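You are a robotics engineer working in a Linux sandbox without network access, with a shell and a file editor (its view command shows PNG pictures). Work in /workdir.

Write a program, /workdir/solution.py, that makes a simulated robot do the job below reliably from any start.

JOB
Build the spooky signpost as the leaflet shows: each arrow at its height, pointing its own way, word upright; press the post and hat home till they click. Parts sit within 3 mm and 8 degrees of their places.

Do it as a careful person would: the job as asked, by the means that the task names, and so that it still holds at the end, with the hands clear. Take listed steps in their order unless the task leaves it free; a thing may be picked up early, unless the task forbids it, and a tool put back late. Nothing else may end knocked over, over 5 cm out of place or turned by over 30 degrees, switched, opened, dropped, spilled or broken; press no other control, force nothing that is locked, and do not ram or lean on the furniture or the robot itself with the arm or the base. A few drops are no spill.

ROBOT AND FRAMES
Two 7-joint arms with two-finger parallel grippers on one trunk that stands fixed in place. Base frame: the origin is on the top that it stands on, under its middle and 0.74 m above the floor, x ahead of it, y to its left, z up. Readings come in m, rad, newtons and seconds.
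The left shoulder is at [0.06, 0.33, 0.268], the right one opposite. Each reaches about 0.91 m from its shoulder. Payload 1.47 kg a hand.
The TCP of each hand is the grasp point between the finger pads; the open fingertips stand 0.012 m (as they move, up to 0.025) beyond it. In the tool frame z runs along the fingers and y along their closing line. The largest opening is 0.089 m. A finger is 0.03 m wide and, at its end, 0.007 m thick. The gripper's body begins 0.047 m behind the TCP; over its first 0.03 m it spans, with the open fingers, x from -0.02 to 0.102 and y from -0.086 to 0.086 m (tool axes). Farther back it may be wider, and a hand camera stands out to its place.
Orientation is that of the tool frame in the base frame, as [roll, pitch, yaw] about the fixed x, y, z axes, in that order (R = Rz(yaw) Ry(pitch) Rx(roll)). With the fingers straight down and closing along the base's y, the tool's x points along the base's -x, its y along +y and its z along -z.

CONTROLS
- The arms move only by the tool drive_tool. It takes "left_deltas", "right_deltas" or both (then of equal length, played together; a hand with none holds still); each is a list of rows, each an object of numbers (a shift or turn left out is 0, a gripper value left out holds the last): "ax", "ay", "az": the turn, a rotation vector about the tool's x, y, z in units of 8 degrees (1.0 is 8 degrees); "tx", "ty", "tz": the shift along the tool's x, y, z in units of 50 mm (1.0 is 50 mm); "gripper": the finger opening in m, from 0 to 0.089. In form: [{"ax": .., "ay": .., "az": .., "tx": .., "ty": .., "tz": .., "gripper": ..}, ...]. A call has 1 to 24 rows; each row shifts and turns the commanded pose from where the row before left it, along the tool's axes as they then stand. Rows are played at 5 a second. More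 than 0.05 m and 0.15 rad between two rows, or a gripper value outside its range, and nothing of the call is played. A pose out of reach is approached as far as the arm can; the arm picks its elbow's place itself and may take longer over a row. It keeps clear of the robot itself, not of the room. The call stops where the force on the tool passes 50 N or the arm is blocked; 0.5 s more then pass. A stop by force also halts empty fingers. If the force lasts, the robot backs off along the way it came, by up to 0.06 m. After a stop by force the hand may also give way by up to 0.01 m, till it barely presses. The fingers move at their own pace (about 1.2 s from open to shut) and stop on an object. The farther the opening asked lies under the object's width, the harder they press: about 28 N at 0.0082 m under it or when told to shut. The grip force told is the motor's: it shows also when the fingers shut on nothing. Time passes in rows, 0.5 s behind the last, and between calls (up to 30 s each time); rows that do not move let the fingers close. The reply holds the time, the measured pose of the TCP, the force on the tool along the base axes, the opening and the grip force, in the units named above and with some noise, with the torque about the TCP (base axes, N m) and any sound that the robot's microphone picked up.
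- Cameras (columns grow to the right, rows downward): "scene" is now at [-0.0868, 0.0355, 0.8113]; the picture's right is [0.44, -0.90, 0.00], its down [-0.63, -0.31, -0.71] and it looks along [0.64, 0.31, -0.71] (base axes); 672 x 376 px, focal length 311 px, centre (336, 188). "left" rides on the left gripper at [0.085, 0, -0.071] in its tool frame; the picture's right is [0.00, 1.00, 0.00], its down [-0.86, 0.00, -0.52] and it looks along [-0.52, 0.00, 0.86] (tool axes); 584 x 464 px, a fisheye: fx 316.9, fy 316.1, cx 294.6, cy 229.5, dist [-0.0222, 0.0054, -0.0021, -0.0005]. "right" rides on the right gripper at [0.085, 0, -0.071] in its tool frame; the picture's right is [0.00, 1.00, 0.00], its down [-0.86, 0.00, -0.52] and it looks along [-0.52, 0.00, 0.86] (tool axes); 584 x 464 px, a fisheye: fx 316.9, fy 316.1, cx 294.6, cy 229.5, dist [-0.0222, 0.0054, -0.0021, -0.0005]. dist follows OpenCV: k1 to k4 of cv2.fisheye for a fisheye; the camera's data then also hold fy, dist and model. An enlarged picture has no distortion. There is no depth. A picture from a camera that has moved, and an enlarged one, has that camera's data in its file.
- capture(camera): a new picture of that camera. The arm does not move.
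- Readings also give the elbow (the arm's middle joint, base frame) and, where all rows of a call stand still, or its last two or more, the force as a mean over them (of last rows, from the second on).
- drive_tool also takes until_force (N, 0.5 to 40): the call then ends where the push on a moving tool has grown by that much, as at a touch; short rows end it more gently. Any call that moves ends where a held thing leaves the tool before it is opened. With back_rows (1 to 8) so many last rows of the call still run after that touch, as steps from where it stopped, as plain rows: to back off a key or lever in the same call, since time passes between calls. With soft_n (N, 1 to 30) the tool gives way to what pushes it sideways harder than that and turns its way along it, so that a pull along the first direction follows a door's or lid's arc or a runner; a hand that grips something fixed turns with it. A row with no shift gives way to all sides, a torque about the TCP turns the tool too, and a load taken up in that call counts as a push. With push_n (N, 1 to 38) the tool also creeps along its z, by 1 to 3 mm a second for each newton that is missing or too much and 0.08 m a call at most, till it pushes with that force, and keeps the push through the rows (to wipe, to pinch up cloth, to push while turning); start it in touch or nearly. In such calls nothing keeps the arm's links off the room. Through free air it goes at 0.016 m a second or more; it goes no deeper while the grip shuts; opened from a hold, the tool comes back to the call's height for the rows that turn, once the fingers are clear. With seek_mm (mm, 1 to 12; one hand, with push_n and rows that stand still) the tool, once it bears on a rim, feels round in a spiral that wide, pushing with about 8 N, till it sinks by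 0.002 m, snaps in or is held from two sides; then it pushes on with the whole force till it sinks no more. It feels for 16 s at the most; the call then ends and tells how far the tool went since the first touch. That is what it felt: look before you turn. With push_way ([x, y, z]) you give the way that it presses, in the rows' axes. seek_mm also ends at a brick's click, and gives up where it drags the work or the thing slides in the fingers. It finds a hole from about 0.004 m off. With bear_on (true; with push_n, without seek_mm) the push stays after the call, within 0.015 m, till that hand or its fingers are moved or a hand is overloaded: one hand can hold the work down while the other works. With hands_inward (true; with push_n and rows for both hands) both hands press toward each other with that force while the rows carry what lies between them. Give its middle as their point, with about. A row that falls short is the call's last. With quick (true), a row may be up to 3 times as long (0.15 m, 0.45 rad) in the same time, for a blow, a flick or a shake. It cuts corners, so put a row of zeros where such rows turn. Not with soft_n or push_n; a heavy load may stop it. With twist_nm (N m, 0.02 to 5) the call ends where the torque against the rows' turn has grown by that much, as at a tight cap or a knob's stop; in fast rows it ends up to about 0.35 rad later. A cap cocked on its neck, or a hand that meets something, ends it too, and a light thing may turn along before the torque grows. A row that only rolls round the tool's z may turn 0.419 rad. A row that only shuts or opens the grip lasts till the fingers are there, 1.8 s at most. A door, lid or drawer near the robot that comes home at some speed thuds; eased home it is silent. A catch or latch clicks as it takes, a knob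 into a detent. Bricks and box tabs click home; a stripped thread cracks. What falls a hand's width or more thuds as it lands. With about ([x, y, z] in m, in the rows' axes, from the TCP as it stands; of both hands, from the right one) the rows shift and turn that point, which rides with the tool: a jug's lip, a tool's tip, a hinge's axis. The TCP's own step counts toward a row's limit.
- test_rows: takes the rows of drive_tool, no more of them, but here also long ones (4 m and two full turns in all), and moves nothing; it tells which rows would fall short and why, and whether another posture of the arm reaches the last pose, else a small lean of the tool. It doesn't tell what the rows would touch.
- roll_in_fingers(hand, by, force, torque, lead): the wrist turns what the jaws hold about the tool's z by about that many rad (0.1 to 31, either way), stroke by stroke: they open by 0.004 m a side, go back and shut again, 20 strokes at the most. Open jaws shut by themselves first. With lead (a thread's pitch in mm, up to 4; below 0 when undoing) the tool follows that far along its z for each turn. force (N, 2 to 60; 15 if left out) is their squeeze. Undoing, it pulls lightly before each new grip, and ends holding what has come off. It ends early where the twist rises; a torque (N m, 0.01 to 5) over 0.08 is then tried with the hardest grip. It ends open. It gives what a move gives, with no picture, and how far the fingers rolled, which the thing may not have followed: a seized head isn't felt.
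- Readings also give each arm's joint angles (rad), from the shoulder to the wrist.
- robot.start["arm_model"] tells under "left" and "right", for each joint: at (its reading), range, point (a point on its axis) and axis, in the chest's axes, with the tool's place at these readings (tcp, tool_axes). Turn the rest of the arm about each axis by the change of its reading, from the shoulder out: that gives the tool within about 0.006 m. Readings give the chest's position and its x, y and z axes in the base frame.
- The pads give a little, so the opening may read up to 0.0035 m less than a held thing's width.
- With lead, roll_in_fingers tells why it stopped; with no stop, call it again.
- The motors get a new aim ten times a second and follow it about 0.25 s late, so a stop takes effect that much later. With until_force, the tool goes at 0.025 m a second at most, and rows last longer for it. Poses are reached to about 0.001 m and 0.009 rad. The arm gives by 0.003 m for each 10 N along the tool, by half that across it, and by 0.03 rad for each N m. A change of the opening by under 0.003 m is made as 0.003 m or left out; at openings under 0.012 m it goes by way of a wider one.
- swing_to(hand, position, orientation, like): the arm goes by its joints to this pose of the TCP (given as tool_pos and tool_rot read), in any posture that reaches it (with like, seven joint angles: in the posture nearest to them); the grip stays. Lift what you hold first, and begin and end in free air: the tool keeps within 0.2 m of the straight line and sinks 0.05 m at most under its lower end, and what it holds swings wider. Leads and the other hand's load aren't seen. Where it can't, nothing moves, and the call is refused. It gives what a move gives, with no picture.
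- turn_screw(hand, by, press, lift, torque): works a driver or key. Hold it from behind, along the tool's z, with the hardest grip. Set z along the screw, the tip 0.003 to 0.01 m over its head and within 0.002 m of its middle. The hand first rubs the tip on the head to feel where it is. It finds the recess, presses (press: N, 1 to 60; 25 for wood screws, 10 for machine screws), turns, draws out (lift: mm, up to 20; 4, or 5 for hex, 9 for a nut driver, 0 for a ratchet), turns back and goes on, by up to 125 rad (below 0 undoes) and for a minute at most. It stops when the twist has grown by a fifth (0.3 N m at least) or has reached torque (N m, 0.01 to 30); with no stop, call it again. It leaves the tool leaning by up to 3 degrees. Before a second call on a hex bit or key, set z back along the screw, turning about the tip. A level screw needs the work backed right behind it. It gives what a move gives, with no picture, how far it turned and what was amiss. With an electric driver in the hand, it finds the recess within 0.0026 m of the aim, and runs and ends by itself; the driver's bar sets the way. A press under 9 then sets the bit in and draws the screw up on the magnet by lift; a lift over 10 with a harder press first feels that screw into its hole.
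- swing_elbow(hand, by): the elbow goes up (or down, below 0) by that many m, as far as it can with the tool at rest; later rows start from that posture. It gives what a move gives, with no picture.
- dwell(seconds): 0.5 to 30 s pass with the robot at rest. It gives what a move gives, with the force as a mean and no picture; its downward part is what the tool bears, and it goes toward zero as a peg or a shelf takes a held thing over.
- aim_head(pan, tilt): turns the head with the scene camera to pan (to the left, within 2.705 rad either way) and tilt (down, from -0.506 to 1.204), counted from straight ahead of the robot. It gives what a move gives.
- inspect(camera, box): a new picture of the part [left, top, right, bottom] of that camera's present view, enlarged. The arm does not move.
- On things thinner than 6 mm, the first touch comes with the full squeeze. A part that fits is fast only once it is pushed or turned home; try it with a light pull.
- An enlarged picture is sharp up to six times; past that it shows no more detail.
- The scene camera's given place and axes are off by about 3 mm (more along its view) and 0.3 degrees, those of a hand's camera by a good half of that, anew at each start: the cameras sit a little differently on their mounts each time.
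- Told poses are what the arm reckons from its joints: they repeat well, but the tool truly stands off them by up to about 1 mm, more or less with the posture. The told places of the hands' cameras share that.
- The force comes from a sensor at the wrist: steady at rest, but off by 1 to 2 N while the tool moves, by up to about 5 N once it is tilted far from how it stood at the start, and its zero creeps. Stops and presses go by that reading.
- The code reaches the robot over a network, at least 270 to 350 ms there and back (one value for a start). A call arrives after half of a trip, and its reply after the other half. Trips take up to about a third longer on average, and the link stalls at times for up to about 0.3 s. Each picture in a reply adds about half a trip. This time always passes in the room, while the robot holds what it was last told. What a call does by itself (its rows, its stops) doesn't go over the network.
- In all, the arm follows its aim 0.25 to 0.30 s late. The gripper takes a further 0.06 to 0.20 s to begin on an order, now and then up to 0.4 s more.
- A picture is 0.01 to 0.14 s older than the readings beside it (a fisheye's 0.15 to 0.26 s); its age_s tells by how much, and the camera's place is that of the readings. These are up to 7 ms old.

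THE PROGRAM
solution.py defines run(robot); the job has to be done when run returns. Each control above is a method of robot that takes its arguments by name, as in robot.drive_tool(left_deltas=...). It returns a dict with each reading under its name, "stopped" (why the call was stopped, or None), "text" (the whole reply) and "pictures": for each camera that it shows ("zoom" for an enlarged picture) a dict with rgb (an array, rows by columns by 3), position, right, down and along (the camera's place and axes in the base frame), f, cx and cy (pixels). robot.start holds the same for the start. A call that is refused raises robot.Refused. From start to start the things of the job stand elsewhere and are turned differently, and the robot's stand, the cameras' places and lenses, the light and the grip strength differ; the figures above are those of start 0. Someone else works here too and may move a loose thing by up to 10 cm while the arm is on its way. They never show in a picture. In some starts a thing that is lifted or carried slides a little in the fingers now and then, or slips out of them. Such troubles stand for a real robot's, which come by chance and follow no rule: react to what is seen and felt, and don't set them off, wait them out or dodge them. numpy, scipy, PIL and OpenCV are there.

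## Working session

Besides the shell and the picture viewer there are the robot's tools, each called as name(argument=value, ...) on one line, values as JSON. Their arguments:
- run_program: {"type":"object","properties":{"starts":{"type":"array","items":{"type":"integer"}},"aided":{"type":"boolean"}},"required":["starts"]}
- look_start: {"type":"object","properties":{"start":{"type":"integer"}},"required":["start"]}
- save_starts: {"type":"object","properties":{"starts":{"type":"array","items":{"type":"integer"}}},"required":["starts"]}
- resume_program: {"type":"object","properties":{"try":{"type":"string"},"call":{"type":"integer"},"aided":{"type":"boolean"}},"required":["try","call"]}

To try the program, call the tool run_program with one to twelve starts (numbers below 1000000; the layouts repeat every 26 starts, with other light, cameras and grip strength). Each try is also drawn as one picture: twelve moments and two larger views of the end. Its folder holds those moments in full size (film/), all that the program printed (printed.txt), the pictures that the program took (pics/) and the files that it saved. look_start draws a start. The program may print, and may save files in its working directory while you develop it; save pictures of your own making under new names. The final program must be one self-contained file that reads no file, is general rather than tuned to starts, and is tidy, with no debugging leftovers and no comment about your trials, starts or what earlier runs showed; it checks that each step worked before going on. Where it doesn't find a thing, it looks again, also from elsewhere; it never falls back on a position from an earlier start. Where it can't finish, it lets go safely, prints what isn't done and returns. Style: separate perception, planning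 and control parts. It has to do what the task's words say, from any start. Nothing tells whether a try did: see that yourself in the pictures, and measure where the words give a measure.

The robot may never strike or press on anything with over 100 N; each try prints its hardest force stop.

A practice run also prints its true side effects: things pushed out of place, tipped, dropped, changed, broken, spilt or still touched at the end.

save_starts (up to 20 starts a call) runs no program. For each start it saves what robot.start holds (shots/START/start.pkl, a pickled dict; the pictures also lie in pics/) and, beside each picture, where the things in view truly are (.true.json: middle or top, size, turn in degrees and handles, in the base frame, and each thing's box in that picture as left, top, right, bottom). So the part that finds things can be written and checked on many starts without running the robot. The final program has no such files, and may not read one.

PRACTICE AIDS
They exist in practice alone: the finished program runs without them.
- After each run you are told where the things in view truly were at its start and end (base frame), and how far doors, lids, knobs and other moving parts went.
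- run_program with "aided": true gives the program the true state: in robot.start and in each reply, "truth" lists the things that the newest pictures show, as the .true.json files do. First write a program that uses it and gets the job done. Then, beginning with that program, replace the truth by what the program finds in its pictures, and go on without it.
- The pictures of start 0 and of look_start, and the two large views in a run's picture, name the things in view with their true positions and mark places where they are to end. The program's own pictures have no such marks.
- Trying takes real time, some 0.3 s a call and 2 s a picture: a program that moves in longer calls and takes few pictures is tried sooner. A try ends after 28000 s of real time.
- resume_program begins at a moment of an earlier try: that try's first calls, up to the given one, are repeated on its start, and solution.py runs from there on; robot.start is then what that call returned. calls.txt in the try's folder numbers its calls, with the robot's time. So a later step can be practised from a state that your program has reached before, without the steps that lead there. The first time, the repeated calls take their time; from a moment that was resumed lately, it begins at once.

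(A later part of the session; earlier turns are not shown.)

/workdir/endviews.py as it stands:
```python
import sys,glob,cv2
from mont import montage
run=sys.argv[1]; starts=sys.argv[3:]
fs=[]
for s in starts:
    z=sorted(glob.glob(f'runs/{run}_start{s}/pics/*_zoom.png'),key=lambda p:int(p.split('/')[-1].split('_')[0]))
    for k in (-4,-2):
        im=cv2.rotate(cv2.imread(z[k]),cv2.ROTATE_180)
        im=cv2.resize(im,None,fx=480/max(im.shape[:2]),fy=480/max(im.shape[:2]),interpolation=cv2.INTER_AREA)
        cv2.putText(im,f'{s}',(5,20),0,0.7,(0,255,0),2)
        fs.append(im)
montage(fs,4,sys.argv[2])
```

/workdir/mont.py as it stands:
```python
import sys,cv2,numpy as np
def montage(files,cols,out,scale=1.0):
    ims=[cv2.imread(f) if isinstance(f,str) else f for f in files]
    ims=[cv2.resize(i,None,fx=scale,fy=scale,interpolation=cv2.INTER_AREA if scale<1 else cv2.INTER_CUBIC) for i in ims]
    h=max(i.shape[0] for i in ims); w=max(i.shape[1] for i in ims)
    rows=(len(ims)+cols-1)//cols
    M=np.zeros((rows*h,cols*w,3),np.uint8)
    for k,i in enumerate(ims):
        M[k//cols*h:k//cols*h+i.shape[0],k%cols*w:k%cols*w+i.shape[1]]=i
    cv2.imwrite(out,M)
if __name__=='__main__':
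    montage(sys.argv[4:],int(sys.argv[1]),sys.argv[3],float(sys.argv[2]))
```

View /workdir/v/a.png

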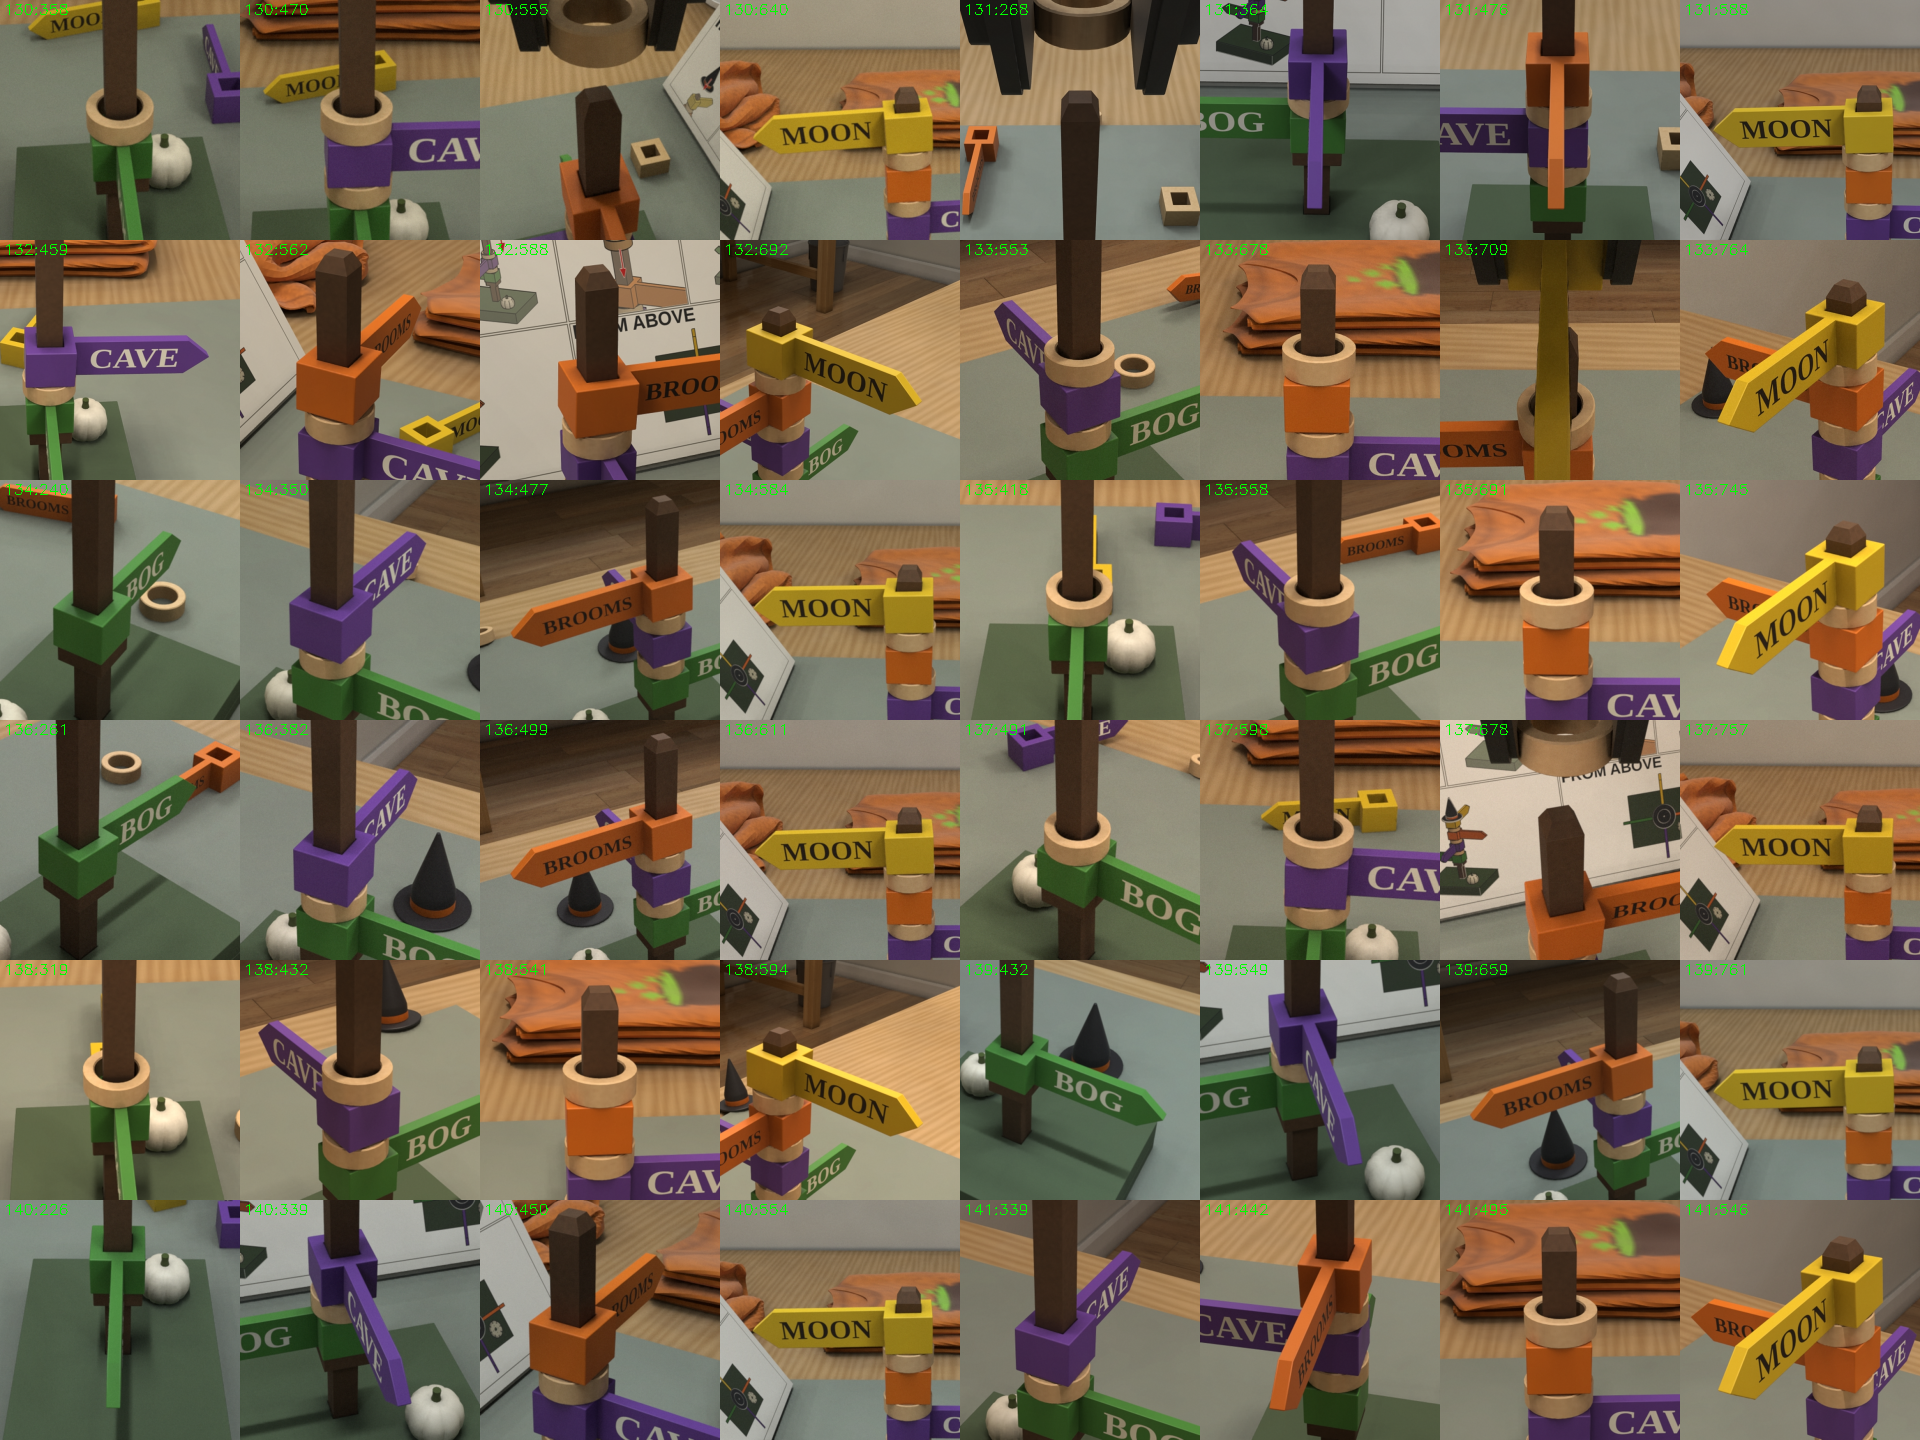

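run_program(starts=[142,143,144,145,146,147,148], aided=false)

```text
start 142: the program ran to its end; ended at 1107 s after 655 calls; force stops 0; side effects: none; picture: runs/034_start142/film.png
truly, at the start (base frame, m): signpost base middle [0.518, 0.39, 0.021], turned 43.0 degrees; ghost pumpkin middle [0.517, 0.5, 0.019], turned 85.0 degrees; arrow sign middle [0.359, 0.29, 0.016], turned 160.0 degrees; spacer ring middle [0.626, 0.225, 0.011], turned 26.0 degrees; arrow sign middle [0.729, 0.362, 0.016], turned 15.0 degrees; spacer ring middle [0.605, 0.512, 0.011], turned 121.0 degrees; arrow sign middle [0.488, 0.128, 0.016], turned -39.0 degrees; spacer ring middle [0.592, 0.18, 0.009], turned -169.0 degrees; arrow sign middle [0.684, 0.463, 0.016], turned -171.0 degrees; square post middle [0.379, 0.362, 0.095], turned 43.0 degrees; witch hat middle [0.655, 0.294, 0.032], turned -29.0 degrees; spooky signpost leaflet middle [0.367, 0.549, 0.139], turned 43.0 degrees; spooky signpost kit board middle [0.476, 0.433, 0.011], turned 43.0 degrees
truly, at the end (base frame, m): signpost base middle [0.516, 0.391, 0.021], turned 43.0 degrees; ghost pumpkin middle [0.56, 0.399, 0.041], turned -2.0 degrees; arrow sign middle [0.491, 0.368, 0.082], turned -138.0 degrees; spacer ring middle [0.517, 0.39, 0.127], turned -54.0 degrees; arrow sign middle [0.538, 0.366, 0.112], turned -48.0 degrees; spacer ring middle [0.516, 0.39, 0.097], turned 145.0 degrees; arrow sign middle [0.541, 0.414, 0.142], turned 43.0 degrees; spacer ring middle [0.515, 0.39, 0.157], turned -131.0 degrees; arrow sign middle [0.493, 0.415, 0.171], turned 133.0 degrees; square post middle [0.516, 0.391, 0.103], turned 43.0 degrees; witch hat middle [0.516, 0.391, 0.209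], turned -47.0 degrees; spooky signpost leaflet middle [0.367, 0.549, 0.139], turned 43.0 degrees; spooky signpost kit board middle [0.476, 0.434, 0.011], turned 43.0 degrees; folded orange t-shirt middle [0.797, 0.649, 0.031], turned 46.0 degrees; folded orange t-shirt middle [0.787, 0.653, 0.01], turned 44.0 degrees; orange t-shirt middle [0.589, 0.844, 0.028], its own corners (two of the hem, then the upper outer ends) [[0.621, 0.787, 0.002], [0.662, 0.869, 0.002], [0.66, 0.909, 0.001], [0.562, 0.755, 0.001]], the middle of its top edge [0.534, 0.929, 0.002], 20% lying open
The signpost is built.

start 143: the program ran to its end; ended at 1012 s after 592 calls; force stops 0; side effects: none; picture: runs/034_start143/film.png
truly, at the start (base frame, m): signpost base middle [0.542, 0.404, 0.021], turned 46.0 degrees; ghost pumpkin middle [0.623, 0.368, 0.019], turned 22.0 degrees; arrow sign middle [0.441, 0.284, 0.016], turned 46.0 degrees; spacer ring middle [0.685, 0.337, 0.011], turned -100.0 degrees; arrow sign middle [0.722, 0.489, 0.016], turned 94.0 degrees; spacer ring middle [0.341, 0.311, 0.011], turned 145.0 degrees; arrow sign middle [0.492, 0.236, 0.016], turned 46.0 degrees; spacer ring middle [0.526, 0.128, 0.011], turned 162.0 degrees; arrow sign middle [0.648, 0.508, 0.016], turned 46.0 degrees; square post middle [0.404, 0.369, 0.095], turned 46.0 degrees; witch hat middle [0.585, 0.293, 0.032], turned -105.0 degrees; spooky signpost leaflet middle [0.384, 0.555, 0.139], turned 46.0 degrees; spooky signpost kit board middle [0.498, 0.446, 0.011], turned 46.0 degrees
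truly, at the end (base frame, m): signpost base middle [0.54, 0.404, 0.021], turned 46.0 degrees; ghost pumpkin middle [0.584, 0.416, 0.041], turned 135.0 degrees; arrow sign middle [0.517, 0.38, 0.082], turned -134.0 degrees; spacer ring middle [0.541, 0.405, 0.097], turned -51.0 degrees; arrow sign middle [0.564, 0.381, 0.112], turned -44.0 degrees; spacer ring middle [0.54, 0.405, 0.127], turned 11.0 degrees; arrow sign middle [0.563, 0.429, 0.142], turned 47.0 degrees; spacer ring middle [0.54, 0.405, 0.157], turned 12.0 degrees; arrow sign middle [0.516, 0.428, 0.171], turned 136.0 degrees; square post middle [0.54, 0.404, 0.103], turned 46.0 degrees; witch hat middle [0.54, 0.404, 0.209], turned 76.0 degrees; spooky signpost leaflet middle [0.383, 0.555, 0.139], turned 46.0 degrees; spooky signpost kit board middle [0.498, 0.446, 0.011], turned 46.0 degrees; folded orange t-shirt middle [0.832, 0.684, 0.031], turned 46.0 degrees; folded orange t-shirt middle [0.822, 0.688, 0.01], turned 44.0 degrees; orange t-shirt middle [0.624, 0.879, 0.028], its own corners (two of the hem, then the upper outer ends) [[0.656, 0.822, 0.002], [0.698, 0.904, 0.002], [0.695, 0.944, 0.001], [0.597, 0.79, 0.001]], the middle of its top edge [0.569, 0.965, 0.002], 20% lying open
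The signpost is built.

start 144: the program ran to its end; ended at 1319 s after 787 calls; force stops 0; side effects: none; picture: runs/034_start144/film.png
truly, at the start (base frame, m): signpost base middle [0.52, 0.404, 0.021], turned 45.0 degrees; ghost pumpkin middle [0.739, 0.443, 0.019], turned 179.0 degrees; arrow sign middle [0.41, 0.258, 0.016], turned 68.0 degrees; spacer ring middle [0.684, 0.305, 0.011], turned 119.0 degrees; arrow sign middle [0.638, 0.391, 0.016], turned -159.0 degrees; spacer ring middle [0.486, 0.147, 0.011], turned -15.0 degrees; arrow sign middle [0.531, 0.19, 0.016], turned -20.0 degrees; spacer ring middle [0.345, 0.341, 0.011], turned -121.0 degrees; arrow sign middle [0.568, 0.52, 0.016], turned 139.0 degrees; square post middle [0.382, 0.373, 0.095], turned 45.0 degrees; witch hat middle [0.6, 0.302, 0.032], turned 34.0 degrees; spooky signpost leaflet middle [0.365, 0.559, 0.139], turned 45.0 degrees; spooky signpost kit board middle [0.478, 0.447, 0.011], turned 45.0 degrees
truly, at the end (base frame, m): signpost base middle [0.523, 0.406, 0.021], turned 45.0 degrees; ghost pumpkin middle [0.567, 0.415, 0.041], turned 89.0 degrees; arrow sign middle [0.499, 0.382, 0.082], turned -135.0 degrees; spacer ring middle [0.523, 0.405, 0.127], turned 31.0 degrees; arrow sign middle [0.547, 0.381, 0.112], turned -46.0 degrees; spacer ring middle [0.523, 0.405, 0.157], turned -23.0 degrees; arrow sign middle [0.547, 0.429, 0.142], turned 45.0 degrees; spacer ring middle [0.524, 0.405, 0.097], turned 5.0 degrees; arrow sign middle [0.499, 0.43, 0.171], turned 135.0 degrees; square post middle [0.523, 0.406, 0.103], turned 45.0 degrees; witch hat middle [0.523, 0.406, 0.209], turned 9.0 degrees; spooky signpost kit board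 middle [0.478, 0.447, 0.011], turned 45.0 degrees; spooky signpost leaflet middle [0.366, 0.559, 0.139], turned 45.0 degrees
The yellow arrow: the fingers did not get hold of it.
The signpost is built.

start 145: the program ran to its end; ended at 984 s after 578 calls; force stops 0; side effects: none; picture: runs/034_start145/film.png
truly, at the start (base frame, m): signpost base middle [0.542, 0.419, 0.021], turned 48.0 degrees; ghost pumpkin middle [0.566, 0.558, 0.019], turned 48.0 degrees; arrow sign middle [0.445, 0.296, 0.016], turned 48.0 degrees; spacer ring middle [0.621, 0.202, 0.01], turned 74.0 degrees; arrow sign middle [0.703, 0.42, 0.016], turned 38.0 degrees; spacer ring middle [0.751, 0.388, 0.011], turned 147.0 degrees; arrow sign middle [0.474, 0.259, 0.016], turned -119.0 degrees; spacer ring middle [0.629, 0.263, 0.011], turned 2.0 degrees; arrow sign middle [0.655, 0.538, 0.016], turned -172.0 degrees; square post middle [0.406, 0.38, 0.095], turned 48.0 degrees; witch hat middle [0.536, 0.142, 0.032], turned -132.0 degrees; spooky signpost leaflet middle [0.379, 0.565, 0.139], turned 48.0 degrees; spooky signpost kit board middle [0.497, 0.459, 0.011], turned 48.0 degrees
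truly, at the end (base frame, m): signpost base middle [0.542, 0.417, 0.021], turned 48.0 degrees; ghost pumpkin middle [0.585, 0.429, 0.041], turned 3.0 degrees; arrow sign middle [0.519, 0.392, 0.082], turned -132.0 degrees; spacer ring middle [0.542, 0.417, 0.157], turned -111.0 degrees; arrow sign middle [0.567, 0.395, 0.112], turned -42.0 degrees; spacer ring middle [0.542, 0.417, 0.127], turned -113.0 degrees; arrow sign middle [0.564, 0.442, 0.142], turned 48.0 degrees; spacer ring middle [0.542, 0.417, 0.097], turned 108.0 degrees; arrow sign middle [0.516, 0.44, 0.171], turned 138.0 degrees; square post middle [0.542, 0.417, 0.103], turned 48.0 degrees; witch hat middle [0.542, 0.417, 0.209], turned -84.0 degrees; spooky signpost leaflet middle [0.379, 0.565, 0.139], turned 48.0 degrees; spooky signpost kit board middle [0.497, 0.459, 0.011], turned 48.0 degrees; folded orange t-shirt middle [0.832, 0.684, 0.031], turned 46.0 degrees; folded orange t-shirt middle [0.822, 0.688, 0.01], turned 44.0 degrees; orange t-shirt middle [0.624, 0.879, 0.028], its own corners (two of the hem, then the upper outer ends) [[0.656, 0.822, 0.002], [0.698, 0.904, 0.002], [0.695, 0.944, 0.001], [0.597, 0.79, 0.001]], the middle of its top edge [0.569, 0.965, 0.002], 20% lying open
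The signpost is built.

start 146: the program ran to its end; ended at 1082 s after 652 calls; force stops 0; side effects: none; picture: runs/034_start146/film.png
truly, at the start (base frame, m): signpost base middle [0.569, 0.405, 0.021], turned 45.0 degrees; ghost pumpkin middle [0.701, 0.393, 0.019], turned 128.0 degrees; arrow sign middle [0.431, 0.256, 0.016], turned -30.0 degrees; spacer ring middle [0.633, 0.34, 0.011], turned -37.0 degrees; arrow sign middle [0.743, 0.463, 0.016], turned -49.0 degrees; spacer ring middle [0.506, 0.131, 0.008], turned -121.0 degrees; arrow sign middle [0.516, 0.238, 0.016], turned 45.0 degrees; spacer ring middle [0.839, 0.409, 0.011], turned 109.0 degrees; arrow sign middle [0.65, 0.542, 0.016], turned 10.0 degrees; square post middle [0.431, 0.373, 0.095], turned 45.0 degrees; witch hat middle [0.669, 0.21, 0.03], turned -133.0 degrees; spooky signpost leaflet middle [0.414, 0.559, 0.139], turned 45.0 degrees; spooky signpost kit board middle [0.527, 0.447, 0.011], turned 45.0 degrees
truly, at the end (base frame, m): signpost base middle [0.568, 0.406, 0.021], turned 46.0 degrees; ghost pumpkin middle [0.612, 0.417, 0.041], turned 90.0 degrees; arrow sign middle [0.544, 0.382, 0.082], turned -135.0 degrees; spacer ring middle [0.568, 0.406, 0.097], turned 91.0 degrees; arrow sign middle [0.592, 0.382, 0.112], turned -45.0 degrees; spacer ring middle [0.567, 0.406, 0.157], turned -94.0 degrees; arrow sign middle [0.591, 0.43, 0.142], turned 46.0 degrees; spacer ring middle [0.568, 0.406, 0.127], turned 8.0 degrees; arrow sign middle [0.544, 0.43, 0.171], turned 136.0 degrees; square post middle [0.568, 0.406, 0.103], turned 46.0 degrees; witch hat middle [0.568, 0.406, 0.209], turned 79.0 degrees; spooky signpost kit board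 middle [0.527, 0.448, 0.011], turned 45.0 degrees; spooky signpost leaflet middle [0.414, 0.559, 0.139], turned 45.0 degrees
The signpost is built.

start 147: the program ran to its end; ended at 1081 s after 625 calls; force stops 0; side effects: none; picture: runs/034_start147/film.png
truly, at the start (base frame, m): signpost base middle [0.565, 0.414, 0.021], turned 44.0 degrees; ghost pumpkin middle [0.619, 0.328, 0.019], turned 130.0 degrees; arrow sign middle [0.412, 0.296, 0.016], turned -59.0 degrees; spacer ring middle [0.542, 0.265, 0.011], turned 180.0 degrees; arrow sign middle [0.811, 0.414, 0.016], turned 125.0 degrees; spacer ring middle [0.631, 0.279, 0.011], turned 56.0 degrees; arrow sign middle [0.498, 0.164, 0.016], turned -59.0 degrees; spacer ring middle [0.64, 0.213, 0.011], turned 18.0 degrees; arrow sign middle [0.697, 0.527, 0.016], turned 157.0 degrees; square post middle [0.427, 0.384, 0.095], turned 44.0 degrees; witch hat middle [0.699, 0.251, 0.03], turned -99.0 degrees; spooky signpost leaflet middle [0.412, 0.571, 0.139], turned 44.0 degrees; spooky signpost kit board middle [0.523, 0.457, 0.011], turned 44.0 degrees
truly, at the end (base frame, m): signpost base middle [0.565, 0.416, 0.021], turned 44.0 degrees; ghost pumpkin middle [0.609, 0.426, 0.041], turned 89.0 degrees; arrow sign middle [0.541, 0.392, 0.082], turned -136.0 degrees; spacer ring middle [0.566, 0.415, 0.127], turned -24.0 degrees; arrow sign middle [0.589, 0.392, 0.112], turned -46.0 degrees; spacer ring middle [0.565, 0.415, 0.097], turned 41.0 degrees; arrow sign middle [0.589, 0.439, 0.142], turned 44.0 degrees; spacer ring middle [0.566, 0.417, 0.157], turned -52.0 degrees; arrow sign middle [0.542, 0.44, 0.171], turned 134.0 degrees; square post middle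 [0.565, 0.416, 0.103], turned 44.0 degrees; witch hat middle [0.565, 0.416, 0.209], turned 160.0 degrees; spooky signpost kit board middle [0.523, 0.458, 0.011], turned 44.0 degrees; spooky signpost leaflet middle [0.413, 0.571, 0.139], turned 44.0 degrees
The purple arrow: it slipped out of the fingers.
The signpost is built.

start 148: the program ran to its end; ended at 954 s after 584 calls; force stops 0; side effects: none; picture: runs/034_start148/film.png
truly, at the start (base frame, m): signpost base middle [0.582, 0.405, 0.021], turned 43.0 degrees; ghost pumpkin middle [0.672, 0.462, 0.019], turned -13.0 degrees; arrow sign middle [0.41, 0.293, 0.016], turned -168.0 degrees; spacer ring middle [0.568, 0.149, 0.011], turned 115.0 degrees; arrow sign middle [0.737, 0.389, 0.016], turned -23.0 degrees; spacer ring middle [0.721, 0.31, 0.011], turned -144.0 degrees; arrow sign middle [0.478, 0.204, 0.016], turned -38.0 degrees; spacer ring middle [0.802, 0.409, 0.011], turned 161.0 degrees; arrow sign middle [0.716, 0.544, 0.016], turned 159.0 degrees; square post middle [0.443, 0.378, 0.095], turned 43.0 degrees; witch hat middle [0.636, 0.305, 0.032], turned 70.0 degrees; spooky signpost leaflet middle [0.432, 0.565, 0.139], turned 43.0 degrees; spooky signpost kit board middle [0.541, 0.449, 0.011], turned 43.0 degrees
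truly, at the end (base frame, m): signpost base middle [0.58, 0.405, 0.021], turned 43.0 degrees; ghost pumpkin middle [0.623, 0.414, 0.041], turned -47.0 degrees; arrow sign middle [0.554, 0.382, 0.082], turned -137.0 degrees; spacer ring middle [0.58, 0.405, 0.157], turned -158.0 degrees; arrow sign middle [0.603, 0.381, 0.112], turned -47.0 degrees; spacer ring middle [0.579, 0.405, 0.097], turned -107.0 degrees; arrow sign middle [0.604, 0.428, 0.142], turned 43.0 degrees; spacer ring middle [0.579, 0.406, 0.127], turned 83.0 degrees; arrow sign middle [0.556, 0.43, 0.171], turned 133.0 degrees; square post middle [0.58, 0.405, 0.103], turned 43.0 degrees; witch hat middle [0.58, 0.405, 0.209], turned -81.0 degrees; spooky signpost kit board middle [0.54, 0.449, 0.011], turned 43.0 degrees; spooky signpost leaflet middle [0.432, 0.565, 0.139], turned 43.0 degrees
The signpost is built.
```

run_program(starts=[149,150,151,152,153,154,155], aided=false)

```text
start 149: the program ran to its end; ended at 1068 s after 619 calls; force stops 0; side effects: none; picture: runs/035_start149/film.png
truly, at the start (base frame, m): signpost base middle [0.524, 0.402, 0.021], turned 45.0 degrees; ghost pumpkin middle [0.415, 0.407, 0.019], turned -167.0 degrees; arrow sign middle [0.421, 0.284, 0.016], turned 45.0 degrees; spacer ring middle [0.694, 0.298, 0.011], turned 7.0 degrees; arrow sign middle [0.694, 0.462, 0.016], turned 48.0 degrees; spacer ring middle [0.34, 0.246, 0.008], turned -174.0 degrees; arrow sign middle [0.485, 0.256, 0.016], turned 78.0 degrees; spacer ring middle [0.401, 0.325, 0.011], turned 54.0 degrees; arrow sign middle [0.653, 0.522, 0.016], turned -170.0 degrees; square post middle [0.386, 0.37, 0.095], turned 45.0 degrees; witch hat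 middle [0.66, 0.359, 0.032], turned -54.0 degrees; spooky signpost leaflet middle [0.369, 0.556, 0.139], turned 45.0 degrees; spooky signpost kit board middle [0.481, 0.444, 0.011], turned 45.0 degrees
truly, at the end (base frame, m): signpost base middle [0.526, 0.403, 0.021], turned 45.0 degrees; ghost pumpkin middle [0.57, 0.413, 0.041], turned -89.0 degrees; arrow sign middle [0.501, 0.379, 0.082], turned -135.0 degrees; spacer ring middle [0.526, 0.403, 0.127], turned -154.0 degrees; arrow sign middle [0.55, 0.379, 0.112], turned -45.0 degrees; spacer ring middle [0.526, 0.403, 0.157], turned -35.0 degrees; arrow sign middle [0.549, 0.427, 0.142], turned 45.0 degrees; spacer ring middle [0.526, 0.404, 0.097], turned 6.0 degrees; arrow sign middle [0.501, 0.427, 0.171], turned 135.0 degrees; square post middle [0.526, 0.403, 0.103], turned 45.0 degrees; witch hat middle [0.526, 0.403, 0.209], turned -98.0 degrees; spooky signpost kit board middle [0.482, 0.444, 0.011], turned 45.0 degrees; spooky signpost leaflet middle [0.369, 0.556, 0.139], turned 45.0 degrees
The signpost is built.

start 150: the program ran to its end; ended at 1084 s after 660 calls; force stops 0; side effects: none; picture: runs/035_start150/film.png
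truly, at the start (base frame, m): signpost base middle [0.564, 0.409, 0.021], turned 45.0 degrees; ghost pumpkin middle [0.812, 0.386, 0.019], turned 72.0 degrees; arrow sign middle [0.387, 0.304, 0.016], turned 75.0 degrees; spacer ring middle [0.756, 0.326, 0.011], turned 27.0 degrees; arrow sign middle [0.723, 0.461, 0.016], turned 45.0 degrees; spacer ring middle [0.583, 0.149, 0.011], turned 143.0 degrees; arrow sign middle [0.491, 0.119, 0.013], turned -87.0 degrees; spacer ring middle [0.441, 0.204, 0.01], turned 83.0 degrees; arrow sign middle [0.656, 0.509, 0.016], turned -78.0 degrees; square post middle [0.426, 0.377, 0.095], turned 45.0 degrees; witch hat middle [0.53, 0.271, 0.032], turned -129.0 degrees; spooky signpost leaflet middle [0.41, 0.563, 0.139], turned 45.0 degrees; spooky signpost kit board middle [0.522, 0.451, 0.011], turned 45.0 degrees
truly, at the end (base frame, m): signpost base middle [0.564, 0.408, 0.021], turned 45.0 degrees; ghost pumpkin middle [0.607, 0.417, 0.041], turned -135.0 degrees; arrow sign middle [0.54, 0.384, 0.082], turned -135.0 degrees; spacer ring middle [0.563, 0.408, 0.097], turned 39.0 degrees; arrow sign middle [0.587, 0.384, 0.112], turned -45.0 degrees; spacer ring middle [0.564, 0.407, 0.157], turned -7.0 degrees; arrow sign middle [0.587, 0.431, 0.142], turned 45.0 degrees; spacer ring middle [0.563, 0.408, 0.127], turned -173.0 degrees; arrow sign middle [0.539, 0.431, 0.171], turned 135.0 degrees; square post middle [0.564, 0.408, 0.103], turned -135.0 degrees; witch hat middle [0.564, 0.408, 0.209], turned -23.0 degrees; spooky signpost kit board middle [0.522, 0.451, 0.011], turned 45.0 degrees; spooky signpost leaflet middle [0.409, 0.563, 0.139], turned 45.0 degrees
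The signpost is built.

start 151: the program ran to its end; ended at 1025 s after 573 calls; force stops 0; side effects: none; picture: runs/035_start151/film.png
truly, at the start (base frame, m): signpost base middle [0.55, 0.4, 0.021], turned 45.0 degrees; ghost pumpkin middle [0.535, 0.278, 0.019], turned -54.0 degrees; arrow sign middle [0.392, 0.317, 0.016], turned 115.0 degrees; spacer ring middle [0.52, 0.152, 0.011], turned -38.0 degrees; arrow sign middle [0.743, 0.381, 0.016], turned 129.0 degrees; spacer ring middle [0.639, 0.357, 0.011], turned 24.0 degrees; arrow sign middle [0.465, 0.199, 0.016], turned -173.0 degrees; spacer ring middle [0.449, 0.424, 0.011], turned -178.0 degrees; arrow sign middle [0.678, 0.53, 0.016], turned -178.0 degrees; square post middle [0.412, 0.369, 0.095], turned 45.0 degrees; witch hat middle [0.698, 0.307, 0.032], turned 51.0 degrees; spooky signpost leaflet middle [0.397, 0.556, 0.139], turned 45.0 degrees; spooky signpost kit board middle [0.508, 0.443, 0.011], turned 45.0 degrees
truly, at the end (base frame, m): signpost base middle [0.551, 0.4, 0.021], turned 45.0 degrees; ghost pumpkin middle [0.595, 0.41, 0.041], turned 45.0 degrees; arrow sign middle [0.527, 0.376, 0.082], turned -135.0 degrees; spacer ring middle [0.551, 0.4, 0.157], turned 68.0 degrees; arrow sign middle [0.575, 0.376, 0.112], turned -45.0 degrees; spacer ring middle [0.55, 0.401, 0.097], turned 47.0 degrees; arrow sign middle [0.575, 0.424, 0.142], turned 45.0 degrees; spacer ring middle [0.551, 0.4, 0.127], turned -175.0 degrees; arrow sign middle [0.527, 0.424, 0.171], turned 135.0 degrees; square post middle [0.551, 0.4, 0.103], turned 45.0 degrees; witch hat middle [0.551, 0.4, 0.209], turned 110.0 degrees; spooky signpost leaflet middle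 [0.397, 0.556, 0.139], turned 45.0 degrees; spooky signpost kit board middle [0.508, 0.443, 0.011], turned 45.0 degrees; folded orange t-shirt middle [0.832, 0.684, 0.031], turned 46.0 degrees; folded orange t-shirt middle [0.822, 0.688, 0.01], turned 44.0 degrees; orange t-shirt middle [0.624, 0.879, 0.028], its own corners (two of the hem, then the upper outer ends) [[0.656, 0.822, 0.002], [0.698, 0.904, 0.002], [0.695, 0.944, 0.001], [0.597, 0.79, 0.001]], the middle of its top edge [0.569, 0.965, 0.002], 20% lying open
The signpost is built.

start 152: the program ran to its end; ended at 1154 s after 643 calls; force stops 0; side effects: none; picture: runs/035_start152/film.png
truly, at the start (base frame, m): signpost base middle [0.566, 0.395, 0.021], turned 47.0 degrees; ghost pumpkin middle [0.378, 0.323, 0.019], turned 101.0 degrees; arrow sign middle [0.425, 0.195, 0.016], turned -135.0 degrees; spacer ring middle [0.485, 0.441, 0.011], turned -17.0 degrees; arrow sign middle [0.799, 0.431, 0.016], turned 106.0 degrees; spacer ring middle [0.768, 0.345, 0.011], turned 119.0 degrees; arrow sign middle [0.491, 0.153, 0.017], turned 11.0 degrees; spacer ring middle [0.51, 0.32, 0.011], turned 49.0 degrees; arrow sign middle [0.712, 0.502, 0.016], turned -24.0 degrees; square post middle [0.429, 0.359, 0.095], turned 47.0 degrees; witch hat middle [0.744, 0.283, 0.031], turned -127.0 degrees; spooky signpost leaflet middle [0.407, 0.545, 0.139], turned 47.0 degrees; spooky signpost kit board middle [0.522, 0.436, 0.011], turned 47.0 degrees
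truly, at the end (base frame, m): signpost base middle [0.567, 0.396, 0.021], turned 47.0 degrees; ghost pumpkin middle [0.61, 0.407, 0.041], turned 46.0 degrees; arrow sign middle [0.543, 0.372, 0.082], turned -134.0 degrees; spacer ring middle [0.567, 0.396, 0.097], turned 164.0 degrees; arrow sign middle [0.591, 0.373, 0.112], turned -44.0 degrees; spacer ring middle [0.566, 0.396, 0.157], turned 92.0 degrees; arrow sign middle [0.59, 0.42, 0.142], turned 47.0 degrees; spacer ring middle [0.567, 0.396, 0.127], turned -51.0 degrees; arrow sign middle [0.542, 0.419, 0.171], turned 137.0 degrees; square post middle [0.567, 0.396, 0.103], turned 137.0 degrees; witch hat middle [0.567, 0.396, 0.209], turned -124.0 degrees; spooky signpost kit board middle [0.522, 0.436, 0.011], turned 47.0 degrees; spooky signpost leaflet middle [0.407, 0.545, 0.139], turned 47.0 degrees
The orange arrow: it slipped out of the fingers.
The signpost is built.

start 153: the program ran to its end; ended at 1143 s after 663 calls; force stops 0; side effects: none; picture: runs/035_start153/film.png
truly, at the start (base frame, m): signpost base middle [0.552, 0.427, 0.021], turned 49.0 degrees; ghost pumpkin middle [0.659, 0.398, 0.019], turned -15.0 degrees; arrow sign middle [0.457, 0.303, 0.016], turned 49.0 degrees; spacer ring middle [0.576, 0.139, 0.008], turned -154.0 degrees; arrow sign middle [0.706, 0.49, 0.016], turned 49.0 degrees; spacer ring middle [0.633, 0.215, 0.01], turned -152.0 degrees; arrow sign middle [0.484, 0.204, 0.016], turned 65.0 degrees; spacer ring middle [0.519, 0.148, 0.01], turned 4.0 degrees; arrow sign middle [0.669, 0.58, 0.016], turned 53.0 degrees; square post middle [0.416, 0.386, 0.095], turned 49.0 degrees; witch hat middle [0.813, 0.414, 0.031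], turned 61.0 degrees; spooky signpost leaflet middle [0.387, 0.571, 0.139], turned 49.0 degrees; spooky signpost kit board middle [0.507, 0.467, 0.011], turned 49.0 degrees
truly, at the end (base frame, m): signpost base middle [0.553, 0.429, 0.021], turned 49.0 degrees; ghost pumpkin middle [0.597, 0.441, 0.041], turned -41.0 degrees; arrow sign middle [0.531, 0.403, 0.082], turned -131.0 degrees; spacer ring middle [0.553, 0.428, 0.157], turned -64.0 degrees; arrow sign middle [0.579, 0.407, 0.112], turned -41.0 degrees; spacer ring middle [0.554, 0.429, 0.097], turned -35.0 degrees; arrow sign middle [0.576, 0.454, 0.142], turned 49.0 degrees; spacer ring middle [0.554, 0.429, 0.127], turned -93.0 degrees; arrow sign middle [0.528, 0.451, 0.171], turned 139.0 degrees; square post middle [0.553, 0.429, 0.103], turned 49.0 degrees; witch hat middle [0.553, 0.429, 0.209], turned 4.0 degrees; spooky signpost kit board middle [0.507, 0.467, 0.011], turned 49.0 degrees; spooky signpost leaflet middle [0.388, 0.572, 0.139], turned 49.0 degrees
The signpost is built.

start 154: the program ran to its end; ended at 932 s after 547 calls; force stops 0; side effects: none; picture: runs/035_start154/film.png
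truly, at the start (base frame, m): signpost base middle [0.527, 0.399, 0.021], turned 55.0 degrees; ghost pumpkin middle [0.367, 0.276, 0.019], turned 176.0 degrees; arrow sign middle [0.445, 0.266, 0.016], turned 55.0 degrees; spacer ring middle [0.59, 0.321, 0.011], turned -137.0 degrees; arrow sign middle [0.744, 0.452, 0.016], turned 85.0 degrees; spacer ring middle [0.586, 0.254, 0.011], turned -12.0 degrees; arrow sign middle [0.502, 0.225, 0.016], turned 55.0 degrees; spacer ring middle [0.648, 0.462, 0.011], turned 101.0 degrees; arrow sign middle [0.585, 0.52, 0.016], turned -172.0 degrees; square post middle [0.396, 0.345, 0.095], turned 55.0 degrees; witch hat middle [0.693, 0.327, 0.032], turned 79.0 degrees; spooky signpost leaflet middle [0.349, 0.526, 0.139], turned 55.0 degrees; spooky signpost kit board middle [0.478, 0.434, 0.011], turned 55.0 degrees
truly, at the end (base frame, m): signpost base middle [0.526, 0.398, 0.021], turned 54.0 degrees; ghost pumpkin middle [0.568, 0.415, 0.041], turned -171.0 degrees; arrow sign middle [0.507, 0.371, 0.082], turned -126.0 degrees; spacer ring middle [0.527, 0.399, 0.097], turned 82.0 degrees; arrow sign middle [0.554, 0.379, 0.112], turned -36.0 degrees; spacer ring middle [0.526, 0.398, 0.157], turned 151.0 degrees; arrow sign middle [0.546, 0.426, 0.142], turned 55.0 degrees; spacer ring middle [0.527, 0.398, 0.127], turned 56.0 degrees; arrow sign middle [0.499, 0.418, 0.171], turned 145.0 degrees; square post middle [0.526, 0.398, 0.103], turned 54.0 degrees; witch hat middle [0.526, 0.398, 0.209], turned -76.0 degrees; spooky signpost kit board middle [0.478, 0.434, 0.011], turned 55.0 degrees; spooky signpost leaflet middle [0.349, 0.526, 0.139], turned 55.0 degrees
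The signpost is built.

start 155: the program ran to its end; ended at 946 s after 559 calls; force stops 0; side effects: none; picture: runs/035_start155/film.png
truly, at the start (base frame, m): signpost base middle [0.564, 0.418, 0.021], turned 46.0 degrees; ghost pumpkin middle [0.616, 0.598, 0.019], turned 165.0 degrees; arrow sign middle [0.358, 0.291, 0.015], turned 121.0 degrees; spacer ring middle [0.46, 0.169, 0.005], turned 5.0 degrees; arrow sign middle [0.721, 0.472, 0.016], turned 46.0 degrees; spacer ring middle [0.63, 0.287, 0.011], turned -40.0 degrees; arrow sign middle [0.536, 0.225, 0.016], turned 125.0 degrees; spacer ring middle [0.665, 0.356, 0.011], turned 113.0 degrees; arrow sign middle [0.671, 0.521, 0.016], turned 46.0 degrees; square post middle [0.426, 0.384, 0.095], turned 46.0 degrees; witch hat middle [0.762, 0.413, 0.032], turned 115.0 degrees; spooky signpost leaflet middle [0.407, 0.57, 0.139], turned 46.0 degrees; spooky signpost kit board middle [0.521, 0.459, 0.011], turned 46.0 degrees
truly, at the end (base frame, m): signpost base middle [0.564, 0.419, 0.021], turned 46.0 degrees; ghost pumpkin middle [0.607, 0.43, 0.041], turned 136.0 degrees; arrow sign middle [0.54, 0.395, 0.082], turned -134.0 degrees; spacer ring middle [0.564, 0.419, 0.157], turned 21.0 degrees; arrow sign middle [0.588, 0.395, 0.112], turned -44.0 degrees; spacer ring middle [0.564, 0.418, 0.127], turned -143.0 degrees; arrow sign middle [0.587, 0.443, 0.142], turned 46.0 degrees; spacer ring middle [0.564, 0.419, 0.097], turned 28.0 degrees; arrow sign middle [0.539, 0.442, 0.171], turned 136.0 degrees; square post middle [0.564, 0.419, 0.103], turned 46.0 degrees; witch hat middle [0.564, 0.419, 0.209], turned 160.0 degrees; spooky signpost leaflet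 middle [0.407, 0.57, 0.139], turned 46.0 degrees; spooky signpost kit board middle [0.521, 0.46, 0.011], turned 46.0 degrees; folded orange t-shirt middle [0.832, 0.684, 0.031], turned 46.0 degrees; folded orange t-shirt middle [0.822, 0.688, 0.01], turned 44.0 degrees; orange t-shirt middle [0.624, 0.879, 0.028], its own corners (two of the hem, then the upper outer ends) [[0.656, 0.822, 0.002], [0.698, 0.904, 0.002], [0.695, 0.944, 0.001], [0.597, 0.79, 0.001]], the middle of its top edge [0.569, 0.965, 0.002], 20% lying open
The signpost is built.
```

```bash
cd /workdir && cmp solution.py bak/solution_v1.py && cmp solution.py runs/035_start155/solution.py && echo same && python endviews.py 034 v/a.png 142 143 144 145 146 147 148; python endviews.py 035 v/b.png 149 150 151 152 153 154 155; for d in runs/03[345]_start*; do echo "$d: $(grep -v '^truly' $d/printed.txt | cut -c1-160 | tr '\n' '|')"; done
```

```text
same
runs/033_start130: The post: it is no longer where it was.|The signpost is built.|
runs/033_start131: The signpost is built.|
runs/033_start132: The third ring: it slipped out of the fingers.|The signpost is built.|
runs/033_start133: The green arrow: it slipped out of the fingers.|The green arrow: it slipped out of the fingers.|The signpost is built.|
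runs/033_start134: The signpost is built.|
runs/033_start135: The pumpkin: the fingers did not get hold of it.|The signpost is built.|
runs/033_start136: The signpost is built.|
runs/033_start137: The green arrow: it slipped out of the fingers.|The signpost is built.|
runs/033_start138: The signpost is built.|
runs/033_start139: The green arrow: the fingers did not get hold of it.|The green arrow: it slipped out of the fingers.|The signpost is built.|
runs/033_start140: The signpost is built.|
runs/033_start141: The signpost is built.|
runs/034_start142: The signpost is built.|
runs/034_start143: The signpost is built.|
runs/034_start144: The yellow arrow: the fingers did not get hold of it.|The signpost is built.|
runs/034_start145: The signpost is built.|
runs/034_start146: The signpost is built.|
runs/034_start147: The purple arrow: it slipped out of the fingers.|The signpost is built.|
runs/034_start148: The signpost is built.|
runs/035_start149: The signpost is built.|
runs/035_start150: The signpost is built.|
runs/035_start151: The signpost is built.|
runs/035_start152: The orange arrow: it slipped out of the fingers.|The signpost is built.|
runs/035_start153: The signpost is built.|
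runs/035_start154: The signpost is built.|
runs/035_start155: The signpost is built.|
```

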